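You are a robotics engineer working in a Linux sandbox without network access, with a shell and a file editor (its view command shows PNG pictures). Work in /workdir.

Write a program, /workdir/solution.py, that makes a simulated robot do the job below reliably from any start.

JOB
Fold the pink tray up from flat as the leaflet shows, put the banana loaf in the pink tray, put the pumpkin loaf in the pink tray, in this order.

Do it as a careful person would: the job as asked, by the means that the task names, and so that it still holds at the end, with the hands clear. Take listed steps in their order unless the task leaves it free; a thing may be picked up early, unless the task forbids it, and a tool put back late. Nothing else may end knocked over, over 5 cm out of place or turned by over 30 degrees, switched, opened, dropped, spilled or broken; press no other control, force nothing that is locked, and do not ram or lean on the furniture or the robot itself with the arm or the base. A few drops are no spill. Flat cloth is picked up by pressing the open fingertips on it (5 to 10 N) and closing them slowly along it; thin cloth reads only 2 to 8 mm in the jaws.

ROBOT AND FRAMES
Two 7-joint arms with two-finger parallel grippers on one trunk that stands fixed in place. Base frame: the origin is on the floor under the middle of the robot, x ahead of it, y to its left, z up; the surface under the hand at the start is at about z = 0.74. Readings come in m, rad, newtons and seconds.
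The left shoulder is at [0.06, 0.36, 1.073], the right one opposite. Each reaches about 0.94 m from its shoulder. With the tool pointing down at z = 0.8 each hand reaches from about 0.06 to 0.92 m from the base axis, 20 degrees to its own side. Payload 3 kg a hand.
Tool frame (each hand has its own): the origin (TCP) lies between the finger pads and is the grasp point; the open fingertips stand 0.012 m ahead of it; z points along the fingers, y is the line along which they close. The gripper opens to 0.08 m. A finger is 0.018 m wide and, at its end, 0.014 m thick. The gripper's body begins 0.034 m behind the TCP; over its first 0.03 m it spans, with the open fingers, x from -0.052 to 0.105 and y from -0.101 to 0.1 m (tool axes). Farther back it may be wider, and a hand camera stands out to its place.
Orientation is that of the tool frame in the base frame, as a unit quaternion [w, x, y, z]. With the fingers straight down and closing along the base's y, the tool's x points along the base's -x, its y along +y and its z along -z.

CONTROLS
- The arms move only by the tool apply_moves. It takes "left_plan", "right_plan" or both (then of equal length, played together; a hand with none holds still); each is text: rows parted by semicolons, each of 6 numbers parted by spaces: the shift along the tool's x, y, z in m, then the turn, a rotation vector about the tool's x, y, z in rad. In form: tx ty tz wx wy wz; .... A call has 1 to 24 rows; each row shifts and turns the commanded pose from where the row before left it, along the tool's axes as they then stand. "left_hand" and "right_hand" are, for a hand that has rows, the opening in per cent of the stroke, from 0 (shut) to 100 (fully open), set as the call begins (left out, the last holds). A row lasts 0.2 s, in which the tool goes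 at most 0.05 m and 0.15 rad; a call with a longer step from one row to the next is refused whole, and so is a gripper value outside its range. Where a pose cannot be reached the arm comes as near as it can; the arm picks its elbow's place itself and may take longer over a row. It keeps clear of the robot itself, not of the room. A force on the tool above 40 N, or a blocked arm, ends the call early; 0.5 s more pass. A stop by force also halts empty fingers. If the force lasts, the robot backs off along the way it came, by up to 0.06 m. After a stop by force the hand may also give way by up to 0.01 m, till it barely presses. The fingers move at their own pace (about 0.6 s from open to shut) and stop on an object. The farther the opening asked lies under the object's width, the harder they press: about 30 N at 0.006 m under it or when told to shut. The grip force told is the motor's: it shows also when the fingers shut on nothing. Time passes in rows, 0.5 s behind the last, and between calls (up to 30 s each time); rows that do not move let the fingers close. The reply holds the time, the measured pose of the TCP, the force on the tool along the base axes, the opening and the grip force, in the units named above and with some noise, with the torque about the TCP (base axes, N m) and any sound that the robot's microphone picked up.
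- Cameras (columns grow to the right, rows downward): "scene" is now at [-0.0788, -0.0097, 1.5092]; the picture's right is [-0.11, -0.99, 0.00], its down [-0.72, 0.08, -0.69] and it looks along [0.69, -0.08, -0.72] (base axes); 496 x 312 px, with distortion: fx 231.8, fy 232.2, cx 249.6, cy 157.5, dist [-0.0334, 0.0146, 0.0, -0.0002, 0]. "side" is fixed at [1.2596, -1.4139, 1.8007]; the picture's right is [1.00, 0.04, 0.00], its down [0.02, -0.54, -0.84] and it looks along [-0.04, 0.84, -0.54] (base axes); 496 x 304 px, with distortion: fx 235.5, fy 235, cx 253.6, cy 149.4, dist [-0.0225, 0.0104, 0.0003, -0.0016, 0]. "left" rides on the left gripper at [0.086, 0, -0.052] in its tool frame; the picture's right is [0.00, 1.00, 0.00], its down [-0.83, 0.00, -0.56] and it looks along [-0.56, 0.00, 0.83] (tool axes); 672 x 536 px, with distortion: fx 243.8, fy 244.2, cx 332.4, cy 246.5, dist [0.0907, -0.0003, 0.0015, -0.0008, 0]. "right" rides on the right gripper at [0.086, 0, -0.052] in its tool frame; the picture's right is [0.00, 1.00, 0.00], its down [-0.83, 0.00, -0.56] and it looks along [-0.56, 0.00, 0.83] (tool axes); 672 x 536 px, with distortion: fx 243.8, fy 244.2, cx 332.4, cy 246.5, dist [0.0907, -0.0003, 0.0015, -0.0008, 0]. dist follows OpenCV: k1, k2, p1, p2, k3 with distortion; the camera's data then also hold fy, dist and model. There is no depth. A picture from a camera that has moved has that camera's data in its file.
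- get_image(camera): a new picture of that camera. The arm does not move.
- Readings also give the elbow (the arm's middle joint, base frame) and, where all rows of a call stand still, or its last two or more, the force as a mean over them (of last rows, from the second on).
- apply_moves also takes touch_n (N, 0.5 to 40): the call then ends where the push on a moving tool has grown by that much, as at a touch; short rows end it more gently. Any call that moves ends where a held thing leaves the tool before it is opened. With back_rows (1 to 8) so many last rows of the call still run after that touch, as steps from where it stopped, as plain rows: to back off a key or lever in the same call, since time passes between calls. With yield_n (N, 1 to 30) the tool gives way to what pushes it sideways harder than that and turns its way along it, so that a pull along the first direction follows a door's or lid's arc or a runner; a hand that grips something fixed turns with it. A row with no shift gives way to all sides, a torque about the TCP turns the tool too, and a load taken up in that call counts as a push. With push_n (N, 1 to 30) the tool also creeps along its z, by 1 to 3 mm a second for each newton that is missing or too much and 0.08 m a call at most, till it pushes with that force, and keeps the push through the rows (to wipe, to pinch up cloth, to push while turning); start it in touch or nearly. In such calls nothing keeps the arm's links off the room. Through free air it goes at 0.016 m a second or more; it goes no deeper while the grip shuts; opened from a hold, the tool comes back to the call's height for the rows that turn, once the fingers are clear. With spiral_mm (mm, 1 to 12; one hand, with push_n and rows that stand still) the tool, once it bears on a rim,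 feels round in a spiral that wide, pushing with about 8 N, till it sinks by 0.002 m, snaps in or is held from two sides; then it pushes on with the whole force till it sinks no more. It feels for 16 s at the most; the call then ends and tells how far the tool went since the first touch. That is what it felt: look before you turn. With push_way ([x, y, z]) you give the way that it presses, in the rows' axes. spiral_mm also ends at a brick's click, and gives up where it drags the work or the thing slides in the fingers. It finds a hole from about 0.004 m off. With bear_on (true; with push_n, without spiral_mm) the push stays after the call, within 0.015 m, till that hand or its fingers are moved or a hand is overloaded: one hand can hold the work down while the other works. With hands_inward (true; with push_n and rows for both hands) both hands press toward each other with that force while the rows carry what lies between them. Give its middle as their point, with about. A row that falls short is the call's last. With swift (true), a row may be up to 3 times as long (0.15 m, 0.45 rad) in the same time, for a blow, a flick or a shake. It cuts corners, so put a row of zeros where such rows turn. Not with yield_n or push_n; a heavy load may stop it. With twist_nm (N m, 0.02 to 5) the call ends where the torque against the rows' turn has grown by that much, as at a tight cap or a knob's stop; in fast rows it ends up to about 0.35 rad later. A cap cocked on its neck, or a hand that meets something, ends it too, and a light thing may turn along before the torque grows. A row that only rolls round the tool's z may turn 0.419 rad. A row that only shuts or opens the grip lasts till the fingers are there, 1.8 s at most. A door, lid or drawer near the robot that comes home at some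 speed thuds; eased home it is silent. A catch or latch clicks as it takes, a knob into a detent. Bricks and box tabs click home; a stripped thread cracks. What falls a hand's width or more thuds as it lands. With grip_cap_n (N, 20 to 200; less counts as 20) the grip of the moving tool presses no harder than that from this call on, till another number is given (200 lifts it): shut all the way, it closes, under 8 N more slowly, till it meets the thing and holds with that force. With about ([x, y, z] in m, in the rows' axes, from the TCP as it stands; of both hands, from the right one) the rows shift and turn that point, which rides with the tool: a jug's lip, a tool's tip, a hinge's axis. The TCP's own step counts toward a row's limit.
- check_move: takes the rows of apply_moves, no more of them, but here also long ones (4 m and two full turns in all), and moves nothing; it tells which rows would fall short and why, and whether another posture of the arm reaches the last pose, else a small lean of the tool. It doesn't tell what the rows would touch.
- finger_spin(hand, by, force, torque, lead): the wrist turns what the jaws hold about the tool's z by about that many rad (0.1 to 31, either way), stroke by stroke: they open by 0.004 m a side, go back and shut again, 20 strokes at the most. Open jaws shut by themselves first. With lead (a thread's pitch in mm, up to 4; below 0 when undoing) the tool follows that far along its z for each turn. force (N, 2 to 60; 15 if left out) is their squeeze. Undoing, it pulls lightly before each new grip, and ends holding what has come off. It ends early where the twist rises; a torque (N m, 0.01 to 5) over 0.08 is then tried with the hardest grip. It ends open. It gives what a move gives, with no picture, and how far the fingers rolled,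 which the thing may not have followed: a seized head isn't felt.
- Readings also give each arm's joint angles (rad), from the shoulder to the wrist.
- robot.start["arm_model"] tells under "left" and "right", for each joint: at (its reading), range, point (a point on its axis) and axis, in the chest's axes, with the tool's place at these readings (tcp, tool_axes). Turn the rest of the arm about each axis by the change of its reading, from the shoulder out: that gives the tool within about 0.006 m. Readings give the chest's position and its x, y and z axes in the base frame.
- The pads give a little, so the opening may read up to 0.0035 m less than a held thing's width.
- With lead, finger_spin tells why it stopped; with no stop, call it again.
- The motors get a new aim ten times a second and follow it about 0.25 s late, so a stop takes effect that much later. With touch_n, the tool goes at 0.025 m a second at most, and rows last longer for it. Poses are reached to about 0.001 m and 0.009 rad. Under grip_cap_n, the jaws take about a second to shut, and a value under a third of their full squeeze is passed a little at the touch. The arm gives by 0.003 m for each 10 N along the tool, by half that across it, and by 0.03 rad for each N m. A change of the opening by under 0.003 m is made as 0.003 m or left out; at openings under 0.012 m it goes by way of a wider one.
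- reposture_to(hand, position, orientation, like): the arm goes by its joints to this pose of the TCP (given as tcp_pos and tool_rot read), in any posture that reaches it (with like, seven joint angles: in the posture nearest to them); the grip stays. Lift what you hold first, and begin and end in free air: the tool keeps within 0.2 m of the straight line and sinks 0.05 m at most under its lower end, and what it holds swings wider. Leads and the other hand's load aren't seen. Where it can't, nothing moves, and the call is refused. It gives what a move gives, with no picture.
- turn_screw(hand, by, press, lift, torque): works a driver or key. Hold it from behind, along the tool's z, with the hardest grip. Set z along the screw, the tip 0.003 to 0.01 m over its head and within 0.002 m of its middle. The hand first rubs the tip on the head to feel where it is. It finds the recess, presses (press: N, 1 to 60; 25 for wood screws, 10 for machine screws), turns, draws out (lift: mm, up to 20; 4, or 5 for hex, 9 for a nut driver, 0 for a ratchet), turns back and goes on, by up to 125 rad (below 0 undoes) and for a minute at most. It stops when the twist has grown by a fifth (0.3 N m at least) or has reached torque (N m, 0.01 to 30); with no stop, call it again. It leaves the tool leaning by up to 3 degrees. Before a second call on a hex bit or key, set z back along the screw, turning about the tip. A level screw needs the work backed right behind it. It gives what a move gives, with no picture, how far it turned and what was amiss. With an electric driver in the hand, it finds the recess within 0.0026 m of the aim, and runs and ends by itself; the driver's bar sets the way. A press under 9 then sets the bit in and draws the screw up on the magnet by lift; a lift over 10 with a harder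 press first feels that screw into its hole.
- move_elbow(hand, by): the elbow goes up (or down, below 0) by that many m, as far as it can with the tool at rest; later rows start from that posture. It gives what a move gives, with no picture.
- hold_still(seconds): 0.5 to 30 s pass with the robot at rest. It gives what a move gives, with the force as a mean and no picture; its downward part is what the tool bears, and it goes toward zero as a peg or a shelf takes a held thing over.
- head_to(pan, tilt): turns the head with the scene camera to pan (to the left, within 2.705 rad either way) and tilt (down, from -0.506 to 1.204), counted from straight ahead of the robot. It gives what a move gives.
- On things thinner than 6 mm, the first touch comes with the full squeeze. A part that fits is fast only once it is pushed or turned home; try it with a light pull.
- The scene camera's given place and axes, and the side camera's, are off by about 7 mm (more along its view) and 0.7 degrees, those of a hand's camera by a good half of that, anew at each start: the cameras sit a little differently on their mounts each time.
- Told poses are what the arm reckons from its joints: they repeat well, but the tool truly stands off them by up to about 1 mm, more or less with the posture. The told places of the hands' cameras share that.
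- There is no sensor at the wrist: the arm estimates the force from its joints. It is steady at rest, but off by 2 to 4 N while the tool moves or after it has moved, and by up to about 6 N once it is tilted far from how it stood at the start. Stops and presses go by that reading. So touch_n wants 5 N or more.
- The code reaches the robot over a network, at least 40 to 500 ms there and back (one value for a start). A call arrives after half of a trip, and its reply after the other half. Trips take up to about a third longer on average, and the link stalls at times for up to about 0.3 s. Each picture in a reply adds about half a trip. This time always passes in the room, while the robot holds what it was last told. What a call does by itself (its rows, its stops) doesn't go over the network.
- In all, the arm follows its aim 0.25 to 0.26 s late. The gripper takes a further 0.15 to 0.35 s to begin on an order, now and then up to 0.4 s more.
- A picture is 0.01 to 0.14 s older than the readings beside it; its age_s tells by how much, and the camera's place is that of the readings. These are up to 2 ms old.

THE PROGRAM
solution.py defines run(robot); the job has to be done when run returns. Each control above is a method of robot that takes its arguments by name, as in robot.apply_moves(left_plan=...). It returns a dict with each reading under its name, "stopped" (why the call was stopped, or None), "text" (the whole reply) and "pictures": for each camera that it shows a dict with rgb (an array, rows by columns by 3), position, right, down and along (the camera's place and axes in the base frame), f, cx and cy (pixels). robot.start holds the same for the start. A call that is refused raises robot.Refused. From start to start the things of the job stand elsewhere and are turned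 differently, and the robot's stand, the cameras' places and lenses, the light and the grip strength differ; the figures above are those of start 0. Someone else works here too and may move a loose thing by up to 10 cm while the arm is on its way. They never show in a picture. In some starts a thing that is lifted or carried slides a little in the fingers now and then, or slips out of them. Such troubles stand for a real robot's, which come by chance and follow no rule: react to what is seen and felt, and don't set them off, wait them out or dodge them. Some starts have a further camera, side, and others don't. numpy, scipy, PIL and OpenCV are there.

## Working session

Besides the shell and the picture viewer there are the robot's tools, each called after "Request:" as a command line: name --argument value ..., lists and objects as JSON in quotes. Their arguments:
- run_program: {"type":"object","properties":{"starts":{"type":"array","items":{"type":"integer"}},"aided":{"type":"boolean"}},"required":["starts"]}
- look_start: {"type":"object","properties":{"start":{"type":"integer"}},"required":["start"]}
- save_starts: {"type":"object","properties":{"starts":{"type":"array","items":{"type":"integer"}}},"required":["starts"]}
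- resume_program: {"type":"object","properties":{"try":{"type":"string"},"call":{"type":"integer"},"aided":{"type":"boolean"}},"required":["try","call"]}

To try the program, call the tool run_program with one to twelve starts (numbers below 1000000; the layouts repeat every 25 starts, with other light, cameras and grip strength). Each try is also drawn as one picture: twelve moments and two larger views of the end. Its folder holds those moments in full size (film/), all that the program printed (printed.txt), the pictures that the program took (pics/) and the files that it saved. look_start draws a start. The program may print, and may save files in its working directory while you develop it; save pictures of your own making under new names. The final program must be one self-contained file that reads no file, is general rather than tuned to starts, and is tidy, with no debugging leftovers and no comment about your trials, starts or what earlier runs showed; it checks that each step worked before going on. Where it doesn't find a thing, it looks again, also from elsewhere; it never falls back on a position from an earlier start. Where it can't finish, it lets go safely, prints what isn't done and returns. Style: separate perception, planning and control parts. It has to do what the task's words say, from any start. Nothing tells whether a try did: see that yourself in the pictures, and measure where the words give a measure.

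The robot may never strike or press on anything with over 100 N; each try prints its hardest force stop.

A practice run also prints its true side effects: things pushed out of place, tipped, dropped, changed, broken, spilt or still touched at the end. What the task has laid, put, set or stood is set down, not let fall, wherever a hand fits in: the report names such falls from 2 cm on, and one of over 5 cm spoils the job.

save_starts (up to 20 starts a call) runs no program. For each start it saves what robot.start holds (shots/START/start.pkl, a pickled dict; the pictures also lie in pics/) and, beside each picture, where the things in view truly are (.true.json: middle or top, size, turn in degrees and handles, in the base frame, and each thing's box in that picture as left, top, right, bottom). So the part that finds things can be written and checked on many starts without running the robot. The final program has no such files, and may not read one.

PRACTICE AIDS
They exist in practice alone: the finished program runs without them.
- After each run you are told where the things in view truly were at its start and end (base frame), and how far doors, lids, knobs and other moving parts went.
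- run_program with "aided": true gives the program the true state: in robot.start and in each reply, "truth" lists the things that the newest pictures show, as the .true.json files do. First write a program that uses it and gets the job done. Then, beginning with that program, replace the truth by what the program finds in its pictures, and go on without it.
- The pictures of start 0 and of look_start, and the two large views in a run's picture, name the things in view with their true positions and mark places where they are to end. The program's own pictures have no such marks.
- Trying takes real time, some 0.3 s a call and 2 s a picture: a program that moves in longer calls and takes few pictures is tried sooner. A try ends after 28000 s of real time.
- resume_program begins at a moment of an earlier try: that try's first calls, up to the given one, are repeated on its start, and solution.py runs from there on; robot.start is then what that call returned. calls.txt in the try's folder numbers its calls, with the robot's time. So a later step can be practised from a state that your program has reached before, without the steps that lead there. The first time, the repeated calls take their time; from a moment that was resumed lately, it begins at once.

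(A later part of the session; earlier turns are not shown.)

View /tmp/z.png

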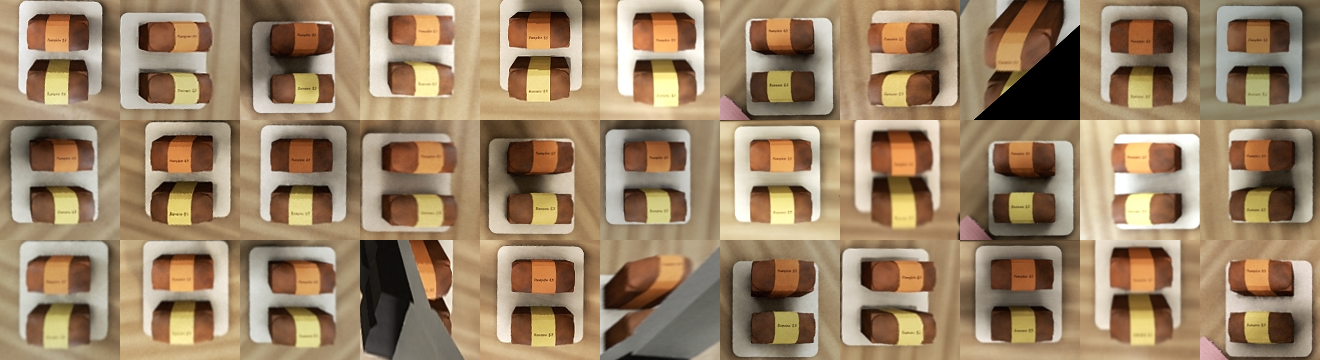

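```bash
cd /workdir && ls && cat tools/lib1.py && cat tools/prim.py
```

```text
pics
runs
shots
solution.py
start0
tmp
tools
import numpy as np, cv2, time, pickle
from scipy.spatial.transform import Rotation
np.set_printoptions(precision=4, suppress=True, linewidth=170)
rad=np.radians
def turn(v): return Rotation.from_rotvec(v).as_matrix()
def about_z(deg): return turn([0,0,rad(deg)])
FORWARD=np.diag([1.,-1.,-1.])
TIP=0.012
class Pose:
    """TCP place, heading of the camera side (deg, continuous) and lean (rotation vector, deg)"""
    def __init__(s,p,heading,lean=(0,0,0)):
        s.p=np.array(p,float); s.heading=float(heading); s.lean=np.array(lean,float)
        s.R=turn(rad(s.lean))@about_z(s.heading)@FORWARD
    @staticmethod
    def read(p,q,near):
        R=Rotation.from_quat(np.roll(q,-1)).as_matrix(); ax=np.cross([0,0,-1],R[:,2]); n=np.linalg.norm(ax)
        lean=ax/max(n,1e-12)*np.arctan2(n,-R[2,2]); x=turn(-lean)@R[:,0]
        h=np.degrees(np.arctan2(x[1],x[0])); return Pose(p,near+(h-near+180)%360-180,np.degrees(lean))
    def toward(s,o,t): return Pose(s.p+(o.p-s.p)*t,s.heading+(o.heading-s.heading)*t,s.lean+(o.lean-s.lean)*t)
    def shifted(s,d): return Pose(s.p+d,s.heading,s.lean)
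    def point(s,local): return s.p+s.R@np.array(local,float)
class Frame:
    def __init__(s,x,y,yaw,z=0.74):
        s.c=np.array([x,y,z]); s.yaw=yaw; s.R=about_z(yaw)
    def out(s,p): return s.c+s.R@np.array(p,float)
    def into(s,p): return s.R.T@(np.array(p)-s.c)
    def pose(s,point,heading,lean=(0,0,0),local=(0,0,TIP)):
        q=Pose([0,0,0],heading+s.yaw,s.R@np.array(lean,float)); return q.shifted(s.out(point)-q.point(local))
class Abort(Exception): pass
class Bot:
    def __init__(s,robot):
        s.r=robot; s.last=robot.start; s.T={}; s.cmd={}; s.n=0; s.flip=None
        s.note(robot.start)
        for h in('left','right'):
            q=s.last[h+'_joint angles']; p=s.last[h+'_tcp_pos']
            az=np.degrees(np.arctan2(p[1]-(0.36 if h=='left' else -0.36),p[0]-0.06))
            s.cmd[h]=Pose.read(p,s.last[h+'_tool_rot'],180+az-np.degrees(q[6])*JS[h]+JO[h])
    def note(s,rep):
        if 'time_s' in rep:
            s.last=rep
            for l in rep['text'].split('\n'):
                if not l.startswith(('time_s','left_','right_','chest','head pan','left joints allow','right joints allow','stopped in row','stops so far')): print('   NOTE',s.n,l[:250])
        t=rep.get('truth')
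        if t is not None:
            if isinstance(t,dict): t=t.get('things',[])
            for x in t: s.T[x['name']]=x
    def pose(s,h): return Pose.read(s.last[h+'_tcp_pos'],s.last[h+'_tool_rot'],s.cmd[h].heading)
    def force(s,h): return np.array(s.last[h+'_force'])
    def sync(s,h): s.cmd[h]=s.pose(h)
    def go(s,left=None,right=None,v=0.04,w=7.5,lo=None,ro=None,still=0,say=None,check=False,**kw):
        W={h:(x if isinstance(x,list) else [x]) for h,x in(('left',left),('right',right)) if x is not None}
        seq={h:[s.cmd[h]] for h in W}
        for k in range(max(len(x) for x in W.values())):
            leg={h:(seq[h][-1],W[h][min(k,len(W[h])-1)]) for h in W}
            n=max(1,int(np.ceil(max(max(np.linalg.norm(b.p-a.p)/v,np.hypot(b.heading-a.heading,np.linalg.norm(b.lean-a.lean))/w) for a,b in leg.values())-1e-6)))
            for h,(a,b) in leg.items(): seq[h]+=[a.toward(b,i/n) for i in range(1,n+1)]
        for h in W: seq[h]=seq[h][1:]+[seq[h][-1]]*still
        for a in range(0,len(seq[h]),24):
            args=dict(kw); end={}
            for h in W:
                rows=[];c=s.cmd[h]
                for q in seq[h][a:a+24]:
                    rows.append(' '.join('%.6f'%x for x in np.r_[c.R.T@(q.p-c.p),Rotation.from_matrix(c.R.T@q.R).as_rotvec()])); c=q
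                args[h+'_plan']='; '.join(rows); end[h]=c
                o=lo if h=='left' else ro
                if o is not None: args[h+'_hand']=o/0.08*100
            if check:
                c=s.r.check_move(**{k:x for k,x in args.items() if k.endswith('_plan')}); s.n+=1
                if 'would fall short' in c['text']: print('CHECK',c['text'][:400]); raise Abort
            rep=s.r.apply_moves(**args); s.n+=1; s.note(rep); s.cmd.update(end)
            if 'out of reach' in rep['text']: raise Abort
            if rep['stopped']:
                for h in s.cmd: s.sync(h)
                if 'held thing left' in rep['stopped']: break
                if 'as much as was asked' not in rep['stopped']: print('   STOP',rep['stopped'][:160]); raise Abort
                break
        if say is not None: s.say(say,list(W))
        return rep
    def move(s,h,poses,opening=None,**kw): return s.go(**{h:poses,h[0]+'o':opening},**kw)
    def say(s,tag,hs=('left','right')):
        for h in hs:
            p=s.pose(h)
            print('#%d %s t=%.1f %s p=%s err=%s F=%s op=%.4f/%.0f'%(s.n,tag,s.last['time_s'],h[0],p.p,np.round((p.p-s.cmd[h].p)*1e3,1),np.round(s.force(h),1),s.last[h+'_opening'],s.last[h+'_finger_force']), s.last.get('sound',''))
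    def pic(s,c):
        rep=s.r.get_image(camera=c); s.n+=1; s.note(rep); return rep['pictures'][c]
    def tray(s):
        t=s.T['pink tray']; c=t['centre']
        a=s.T.get('pink tray front wall') or s.T.get('pink tray back wall')
        y=t['yaw']
        y=(y-90+90)%180-90
        return Frame(c[0],c[1],y)
    def hinges(s):
        """angles keyed by where the part is now: F/B walls, FL.. ears, L1..3/R1..3"""
        F=s.tray(); o={}
        for n,t in s.T.items():
            if 'pivot' not in t: continue
            p=F.into(t['pivot']); fb='F' if p[0]<0 else 'B'; lr='L' if p[1]>0 else 'R'
            k=fb+lr if n.endswith('ear') else lr+'1' if 'outer' in n else lr+'2' if 'top' in n else lr+'3' if 'inner' in n else fb
            o[k]=t['now']
        return o
    def angles(s,tag=''):
        F=s.tray(); o=s.hinges()
        print('#%d ANG'%s.n,tag,' '.join('%s=%.0f'%(k,o[k]) for k in sorted(o) if abs(o[k])>0.5),'@ %.4f %.4f %.1f'%(F.c[0],F.c[1],F.yaw),'z%.3f tilt %s'%(s.T['pink tray']['centre'][2],s.T['pink tray']['tilt']))
JS={'left':1,'right':1}; JO={'left':0,'right':0}
def run(robot):
    try: main(robot)
    except Abort: print('abort')
EDGE=0.475
def touch(b,h,F,pt,heading,lean=(0,0,0),local=(0,0,TIP),op=None,high=0.09):
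    b.move(h,F.pose([pt[0],pt[1],high],heading,lean,local),opening=op,check=True); b.move(h,F.pose([pt[0],pt[1],0.016],heading,lean,local),still=2,v=0.025,check=True)
    b.move(h,F.pose([pt[0],pt[1],-0.005],heading,lean,local),v=0.002,touch_n=5)
def up(b,h,dz=0.09):
    b.move(h,b.cmd[h].shifted([0,0,dz]),v=0.025)
def park(b,h,F):
    s=1 if h=='left' else -1
    b.move(h,Pose([0.45,F.c[1]+s*0.33,0.95],180))
def drag(b,x,y):
    F=b.tray(); touch(b,'left',F,[0,0],180-F.yaw,(8,-10,0),op=0)
    p=b.cmd['left'].shifted([0,0,-0.003]); b.go(left=p,v=0.002)
    for i in range(2):
        F=b.tray(); p=p.shifted([x-F.c[0],y-F.c[1],0]); b.go(left=p,v=0.006)
    up(b,'left'); b.angles('dragged')
def J(b,h): return np.round(b.last[h+'_joint angles'],1).tolist()
def hold_floor(b,F,x=0.02,y=0.05):
    touch(b,'left',F,[x,y],180,(-20,6,0),local=(0,0.014,TIP),op=0)
    b.go(left=b.cmd['left'].shifted([0,0,-0.011]),v=0.003,say='hold')
def cs(a): return np.cos(rad(a)),np.sin(rad(a))
def wait(b,t): b.note(b.r.hold_still(seconds=t)); b.n+=1
def scoop(b):
    F=b.tray(); y=-0.062; op=0.05; loc=(0,op/2,TIP); L=28
    def P(a,lean,r=0.04): return F.pose([-0.079-r*cs(a)[0],y,0.0015+r*cs(a)[1]],270,(0,-lean,0),loc)
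    hold_floor(b,F)
    b.go(right=F.pose([-0.16,y,0.08],270,(0,-L,0),loc),ro=op,check=True)
    b.go(right=[F.pose([-0.16,y,-0.018],270,(0,-L,0),loc),F.pose([-0.12,y,-0.022],270,(0,-L,0),loc)],v=0.02,check=True)
    b.go(right=[P(a,L) for a in (0,20,40,60,80,95)],v=0.008,w=5,check=True); b.angles('scoop')
    b.go(right=[P(70,L),P(45,L),F.pose([-0.15,y,0.03],270,(0,-L,0),loc)],v=0.012)
    b.go(right=F.pose([-0.1,-0.2,0.14],270),left=b.cmd['left'].shifted([0,0.02,0.1])); b.angles('scooped')
def hold_flap(b,F):
    touch(b,'right',F,[0,-0.165],270,(-10,0,0),op=0.08)
    b.go(right=b.cmd['right'].shifted([0,0,-0.011]),v=0.003,say='hold')
def crease(b,top,verbose=False):
    F=b.tray(); y=0.05; loc=(-0.009,0,TIP)
    def P(a,r=0.04): return F.pose([-0.079-r*cs(a)[0]-0.0015*cs(a)[1],y,0.0015+r*cs(a)[1]-0.0015*cs(a)[0]],180,local=loc)
    b.go(left=[F.pose([-0.135,y,0.09],180,local=loc),F.pose([-0.135,y,0.02],180,local=loc)],lo=0,v=0.03,check=True)
    A=(35,55,75,95,115,135,top)
    if verbose:
        for a in A: b.go(left=P(a),v=0.006,check=True); b.angles('%d F=%s'%(a,b.force('left').round(1)))
    else: b.go(left=[P(a) for a in A],v=0.007,check=True); b.angles('top')
    wait(b,5); b.go(left=[P(a) for a in (135,115,95,70)],v=0.01); up(b,'left',0.06); b.angles('creased')
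def grip_wall(b,h,F,side,heading,along=0,tilt=0,a=None,r=0.038):
    """pinch the wall whose outward direction is `side` (deg, tray frame); along/tilt are toward the left of that direction"""
    n=np.array([*cs(side),0]); t=np.array([-n[1],n[0],0])
    lean=np.degrees((Rotation.from_rotvec(rad(90-a)*t)*Rotation.from_rotvec(-rad(tilt)*n)).as_rotvec())
    P=lambda F,dz=0:F.pose(n*(0.079+r*cs(a)[0])+along*t+[0,0,r*cs(a)[1]+0.0015+dz],heading,lean,(0,0,0))
    b.move(h,P(F,0.07),opening=0.035,check=True); b.sync(h); b.move(h,P(F),v=0.015,check=True); b.move(h,P(F),opening=0,still=2,say='pinch')
    return P
def release(b,h):
    b.move(h,b.cmd[h],opening=0.03,still=2); up(b,h,0.07)
def ear(b,s,top=160,w=82):
    """front ear on side s (+1 left)"""
    W,H=('left','right') if s>0 else ('right','left'); F=b.tray()
    b.move(W,F.pose([-0.1,s*0.2,0.13],180-90*s,(-20*s,0,0)),opening=0)
    grip_wall(b,H,F,180,180+90*s,along=s*0.05,tilt=s*20,a=w)
    hinge=np.array([-(0.079+0.035/np.tan(rad(w))),s*0.079])
    def P(e,z=0.028,r=0.048):
        c,n=cs(e); u=np.array([n,s*c]); o=np.array([-c,s*n])
        return F.pose([*(hinge+r*u+(0.016*abs(c)+0.009*abs(n)+0.0015)*o),z],180-90*s,(-20*s,0,0))
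    b.move(W,[P(-40,0.085),P(-40)],v=0.03,check=True)
    b.move(W,[P(e) for e in np.linspace(-20,top,9)],v=0.011,check=True); b.angles('ear top F=%s'%b.force(W).round(1))
    b.move(W,[P(e) for e in (140,115,90,65)]+[P(65,0.085)],v=0.015); release(b,H); b.angles('ear')
def carry(b,P,F,G):
    n=int(abs(G.yaw-F.yaw)/10)+1
    b.go(left=[P(Frame(*(F.c+(G.c-F.c)*t)[:2],F.yaw+(G.yaw-F.yaw)*t),0.001) for t in np.linspace(0,1,n+1)],v=0.012,w=6,check=True)
    b.go(left=P(G),lo=0.03,still=2); up(b,'left',0.07); b.angles('rotated')
def rotate(b,yaw,x,y,heading=90):
    F=b.tray(); P=grip_wall(b,'left',F,180,heading,a=b.hinges()['F']); carry(b,P,F,Frame(x,y,yaw))
def flap_frame(b):
    F=b.tray(); return Frame(F.c[0],F.c[1],F.yaw+(90 if F.yaw<0 else -90))
def flap(b,verbose=False):
    F=flap_frame(b); op=0.04; y=-0.045; lead=(0,-op/2-0.014,TIP); trail=(0,op/2,TIP)
    def P(x,z,l,side=10,loc=lead): return F.pose([-0.083+x,y,z],270,(side,-l,0),loc)
    def A(a,l,r=0.097,loc=lead): return P(-r*cs(a)[0],0.0015+r*cs(a)[1],l,loc=loc)
    b.go(right=P(-0.128,0.1,28,loc=trail),ro=op,check=True); b.sync('right')
    grip_wall(b,'left',F,90,0,along=-0.046,tilt=-20,a=87,r=0.039)
    b.go(right=[P(-0.128,0.01,28,loc=trail),P(-0.118,-0.006,28,loc=trail),P(-0.104,-0.014,28,loc=trail)],v=0.015,check=True); b.angles('under')
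    b.go(right=[A(a,l,0.1,trail) for a,l in((0,28),(20,28),(40,28),(60,25),(80,20),(90,20))],v=0.012,check=True); b.angles('scoop')
    b.go(right=[A(a,20,0.1,trail) for a in(65,40)]+[P(-0.105,0.065,20,loc=trail),P(-0.105,0.115,20,loc=trail)],v=0.025,check=True); b.angles('scooped')
    b.go(right=[P(-0.1,0.125,20),P(-0.1,0.055,20)],v=0.03,check=True)
    path=[A(35,20),A(50,20),A(65,20),A(80,20),A(100,20),P(0.033,0.083,17),P(0.043,0.068,15),P(0.046,0.055,15),P(0.048,0.042,15),P(0.048,0.03,12)]
    if verbose:
        for i,p in enumerate(path):
            b.go(right=p,v=0.008,w=4,check=True); b.angles('%d F=%s H=%s'%(i,b.force('right').round(1),b.force('left').round(1)))
            if i in(5,7,9): b.pic('left')
    else: b.go(right=path,v=0.009,w=4,check=True); b.angles('rolled')
    release(b,'left'); b.go(left=F.pose([0.05,0.25,0.16],40),check=True); b.angles('free')
    b.go(right=P(0.044,0.016,0,0),v=0.005,check=True,say='down'); b.angles('down')
    Q=F.pose([-0.083+0.0033,y,0.016],270)
    for o,t in ((0.028,0.35),(0.018,0.7),(0.012,1),(0.0,1)) if verbose else ((0,1),):
        b.go(right=P(0.044,0.016,0,0).toward(Q,t),ro=o,still=3,v=0.003,say='close'); b.angles('close')
    b.go(right=Q,ro=0.0,still=2,grip_cap_n=20)
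    b.go(right=Q.shifted([0,0,-0.012]),v=0.001,still=5,say='pull'); b.angles('pull')
    b.go(right=Q.shifted([0,0,-0.004]),v=0.002); b.go(right=b.cmd['right'],ro=0.03,still=2,grip_cap_n=200); up(b,'right',0.07); b.angles('flap')
    b.go(right=F.pose([-0.08,0,0.075],270),ro=0,still=2)
    b.go(right=F.pose([-0.08,0,0.045],270),v=0.002,touch_n=6)
    b.go(right=b.cmd['right'].shifted([0,0,-0.014]),v=0.002,still=4,say='press'); up(b,'right',0.07); b.angles('pressed')
```

```bash
cd /workdir && ls tools runs shots && cat tools/vis.py tools/st.py tools/mk.sh && cat tools/kin.py tools/k2.py
```

```text
runs:
002_start0
003_start0
004_start0
005_start0
006_start0
007_start0
008_start0
009_start0
010_start0
011_start0
012_start0
013_start0
014_start0
015_start0
016_start0
017_start0
018_start0
019_start0
020_start0
021_start0
022_start0
023_start0
024_start0
025_start0
026_start0
027_start0
028_start0
029_start0
030_start0
031_start0
032_start0
033_start0
034_start0
035_start0
036_start0
037_start0

shots:
0
1
10
11
12
2
25
26
27
28
29
3
30
31
32
33
34
35
36
37
4
5
50
51
52
53
54
55
56
6
7
8
9

tools:
e1.py
e2.py
e3.py
e4.py
e5.py
e6.py
e7.py
k1.py
k2.py
kin.py
lib0.py
lib1.py
mk.sh
prim.py
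st.py
v1.py
vis.py
import numpy as np, cv2, json
from PIL import Image
def load(path):
    c=json.load(open(path.replace('.png','.json'))); c={k:(np.array(v) if isinstance(v,list) else v) for k,v in c.items()}
    c['rgb']=np.array(Image.open(path).convert('RGB')); return c
def project(c,P):
    d=np.asarray(P,float)-c['position']; z=d@c['along']; x=d@c['right']/z; y=d@c['down']/z
    k1,k2,p1,p2,k3=c['dist']; r=x*x+y*y; g=1+k1*r+k2*r*r+k3*r**3
    return np.stack([c['cx']+c['f']*(x*g+2*p1*x*y+p2*(r+2*x*x)), c['cy']+c['fy']*(y*g+p1*(r+2*y*y)+2*p2*x*y)],-1),z
def rect(c,ctr,yaw,z,hx,hy,res):
    X,Y=np.meshgrid(np.arange(-hx,hx,res),np.arange(hy,-hy,-res))
    P=np.stack([ctr[0]+X*np.cos(yaw)-Y*np.sin(yaw),ctr[1]+X*np.sin(yaw)+Y*np.cos(yaw),np.full_like(X,z)],-1)
    uv,d=project(c,P); uv[d<0.01]=-100
    return cv2.remap(c['rgb'],uv[...,0].astype('f4'),uv[...,1].astype('f4'),cv2.INTER_CUBIC)
import json,glob,pickle,numpy as np
STARTS=list(range(13))+list(range(25,38))+list(range(50,57))
def truth(i):
    T={}
    for f in glob.glob(f'/workdir/shots/{i}/pics/*.true.json'):
        for x in json.load(open(f))['things']: T[x['name']]=x
    return T
def start(i): return pickle.load(open(f'/workdir/shots/{i}/start.pkl','rb'))
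#!/bin/bash
cd /workdir; cat "$@" > solution.py
import numpy as np, pickle
from scipy.spatial.transform import Rotation as Rot
from scipy.spatial import cKDTree
np.set_printoptions(precision=3, suppress=True, linewidth=160)
M=pickle.load(open('/workdir/shots/0/start.pkl','rb'))['arm_model']
CH=np.array([0,0,1.073])
def rv(v): return Rot.from_rotvec(v).as_matrix()
def rz(a): return rv([0,0,a])
DOWN=np.diag([-1.,1.,-1.])
def fk(h,q):
    m=M[h]; R=np.eye(3); t=CH.copy(); P=[];A=[]
    for i in range(7):
        p=R@np.array(m['point'][i])+t; a=R@np.array(m['axis'][i]); P.append(p);A.append(a)
        r=rv(a/np.linalg.norm(a)*(q[i]-m['at'][i])); R=r@R; t=r@(t-p)+p
    return R@np.array(m['tcp'])+t, R@np.array(m['tool_axes']).T, np.array(P), np.array(A)
def ik(h,q,p,R,it=60):
    q=np.array(q,float); lim=np.array(M[h]['range'])
    for k in range(it):
        a,B,P,A=fk(h,q); e=np.r_[p-a,0.3*Rot.from_matrix(R@B.T).as_rotvec()]
        if np.linalg.norm(e)<2e-4: break
        J=np.r_[np.cross(A,a-P).T,0.3*A.T]
        free=np.ones(7)
        for _ in range(2):
            Jf=J*free; d=Jf.T@np.linalg.solve(Jf@Jf.T+1e-4*np.eye(6),e)
            free=free*~(((q+d<lim[:,0])|(q+d>lim[:,1])))
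        d*=min(1,0.2/(np.abs(d).max()+1e-9)); q=np.clip(q+d,lim[:,0],lim[:,1])
    return q,np.linalg.norm(e)
def follow(h,q,poses,step=0.03):
    out=[]
    for p,R in poses:
        a,B,_,_=fk(h,q); d=Rot.from_matrix(B.T@R).as_rotvec(); n=max(1,int(max(np.linalg.norm(p-a)/step,np.linalg.norm(d)/0.15)))
        for i in range(1,n+1): q,e=ik(h,q,a+(p-a)*i/n,B@rv(d*i/n))
        out.append((q,e))
    return out
def boxpts(lo,hi,s=0.008):
    g=[np.linspace(a,b,max(2,int((b-a)/s)+1)) for a,b in zip(lo,hi)]
    G=np.stack(np.meshgrid(*g,indexing='ij'),-1).reshape(-1,3)
    return G[(np.isclose(G,lo)|np.isclose(G,hi)).any(1)]
HAND=np.r_[boxpts([-.022,-.092,-.045],[.022,.092,-.034]),boxpts([-.03,-.102,-.125],[.03,.102,-.045]),boxpts([-.052,-.013,-.08],[-.03,.013,-.04]),boxpts([.07,-.018,-.075],[.105,.018,-.037]),boxpts([.03,-.01,-.1],[.08,.01,-.06])]
def handpts(p,R,op=0.08):
    f=[boxpts([-.009,op/2,-.008],[.009,op/2+.014,.012],.005),boxpts([-.0105,op/2,-.034],[.0105,op/2+.026,-.016],.005)]
    f=np.concatenate(f); return np.r_[HAND,f,f*[1,-1,1]]@R.T+p
def spheres(h,q):
    a,B,P,A=fk(h,q); S=[]
    def cap(u,v,r):
        for s in np.linspace(0,1,max(2,int(np.linalg.norm(u-v)/0.02))): S.append(np.r_[u+(v-u)*s,r])
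    cap(P[1],P[3],0.075); cap(P[3],P[4],0.065); cap(P[4]-0.03*A[5],P[4]+0.03*A[5],0.07)
    cap(a-B[:,2]*0.15,a-B[:,2]*0.25,0.05)
    return np.array(S)
def clearance(ql,qr,ol=0.08,orr=0.08):
    a,B,_,_=fk('left',ql); c,D,_,_=fk('right',qr); L=handpts(a,B,ol); R=handpts(c,D,orr); SL=spheres('left',ql); SR=spheres('right',qr)
    tl,tr=cKDTree(L),cKDTree(R)
    hh=tl.query(R)[0].min(); ha=min((tl.query(SR[:,:3])[0]-SR[:,3]).min(),(tr.query(SL[:,:3])[0]-SL[:,3]).min())
    aa=(np.linalg.norm(SL[:,None,:3]-SR[None,:,:3],axis=2)-SL[:,None,3]-SR[None,:,3]).min()
    return np.array([hh,ha,aa])
def tool(camdeg,tilt=(0,0,0)): return rv(np.radians(tilt))@rz(np.radians(camdeg)-np.pi)@DOWN
FR=rz(-np.pi/2)
def at(c,pt,R,local=(0,0,0)): return np.array([c[0],c[1],0.74])+FR@(np.array(pt,float)-R@np.array(local,float)), FR@R
Q0={h:np.array(M[h]['at']) for h in M}
import sys; sys.path.insert(0,'/workdir/tools')
import kin
from kin import fk,ik,follow,clearance,Q0
exec(open('/workdir/tools/lib1.py').read())
np.set_printoptions(precision=3)
def sol(h,poses):
    a=Pose([0.5,0.3 if h=='left' else -0.15,0.95],180); P=[a]+[a.toward(poses[0],t) for t in(0.25,0.5,0.75)]+poses
    return follow(h,Q0[h],[(p.p,p.R) for p in P])[-1]
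def cl(L,R,ol,orr):
    a,ea=sol('left',[L]); c,ec=sol('right',[R]); return str(clearance(a,c,ol,orr))+('!' if max(ea,ec)>0.002 else '')
if __name__=='__main__':
    F=Frame(0.57,0.188,-2); H=F.pose([0.02,0.05,0.003],180,(-20,6,0),(0,0.014,TIP))
    for a,l in((80,15),(93,8),(100,5)):
        print(a,cl(H,F.pose([-0.079-0.04*np.cos(rad(a)),-0.062,0.0015+0.04*np.sin(rad(a))],270,(0,-l,0),(0,0.025,TIP)),0,0.05))
    for edge,y0 in((0.44,0.19),(0.54,0.24)):
      F=Frame(edge+0.095,y0,0)
      for xh,lb,yw,ls in((0.055,12,-0.03,0),(0.055,20,-0.04,0),(0.055,12,-0.045,10),(0.04,0,-0.05,10),(0.06,25,-0.05,0)):
        H=F.pose([xh,0.079,0.036],0,(0,lb,0),(0,0,0))
        print(edge,xh,lb,yw,ls,[cl(H,F.pose([-0.083+dx,yw,z],270,(ls,-l,0),(0,-0.02,TIP)),0.003,0.04) for dx,z,l in((0.032,0.055,15),(0.032,0.02,0))])
```

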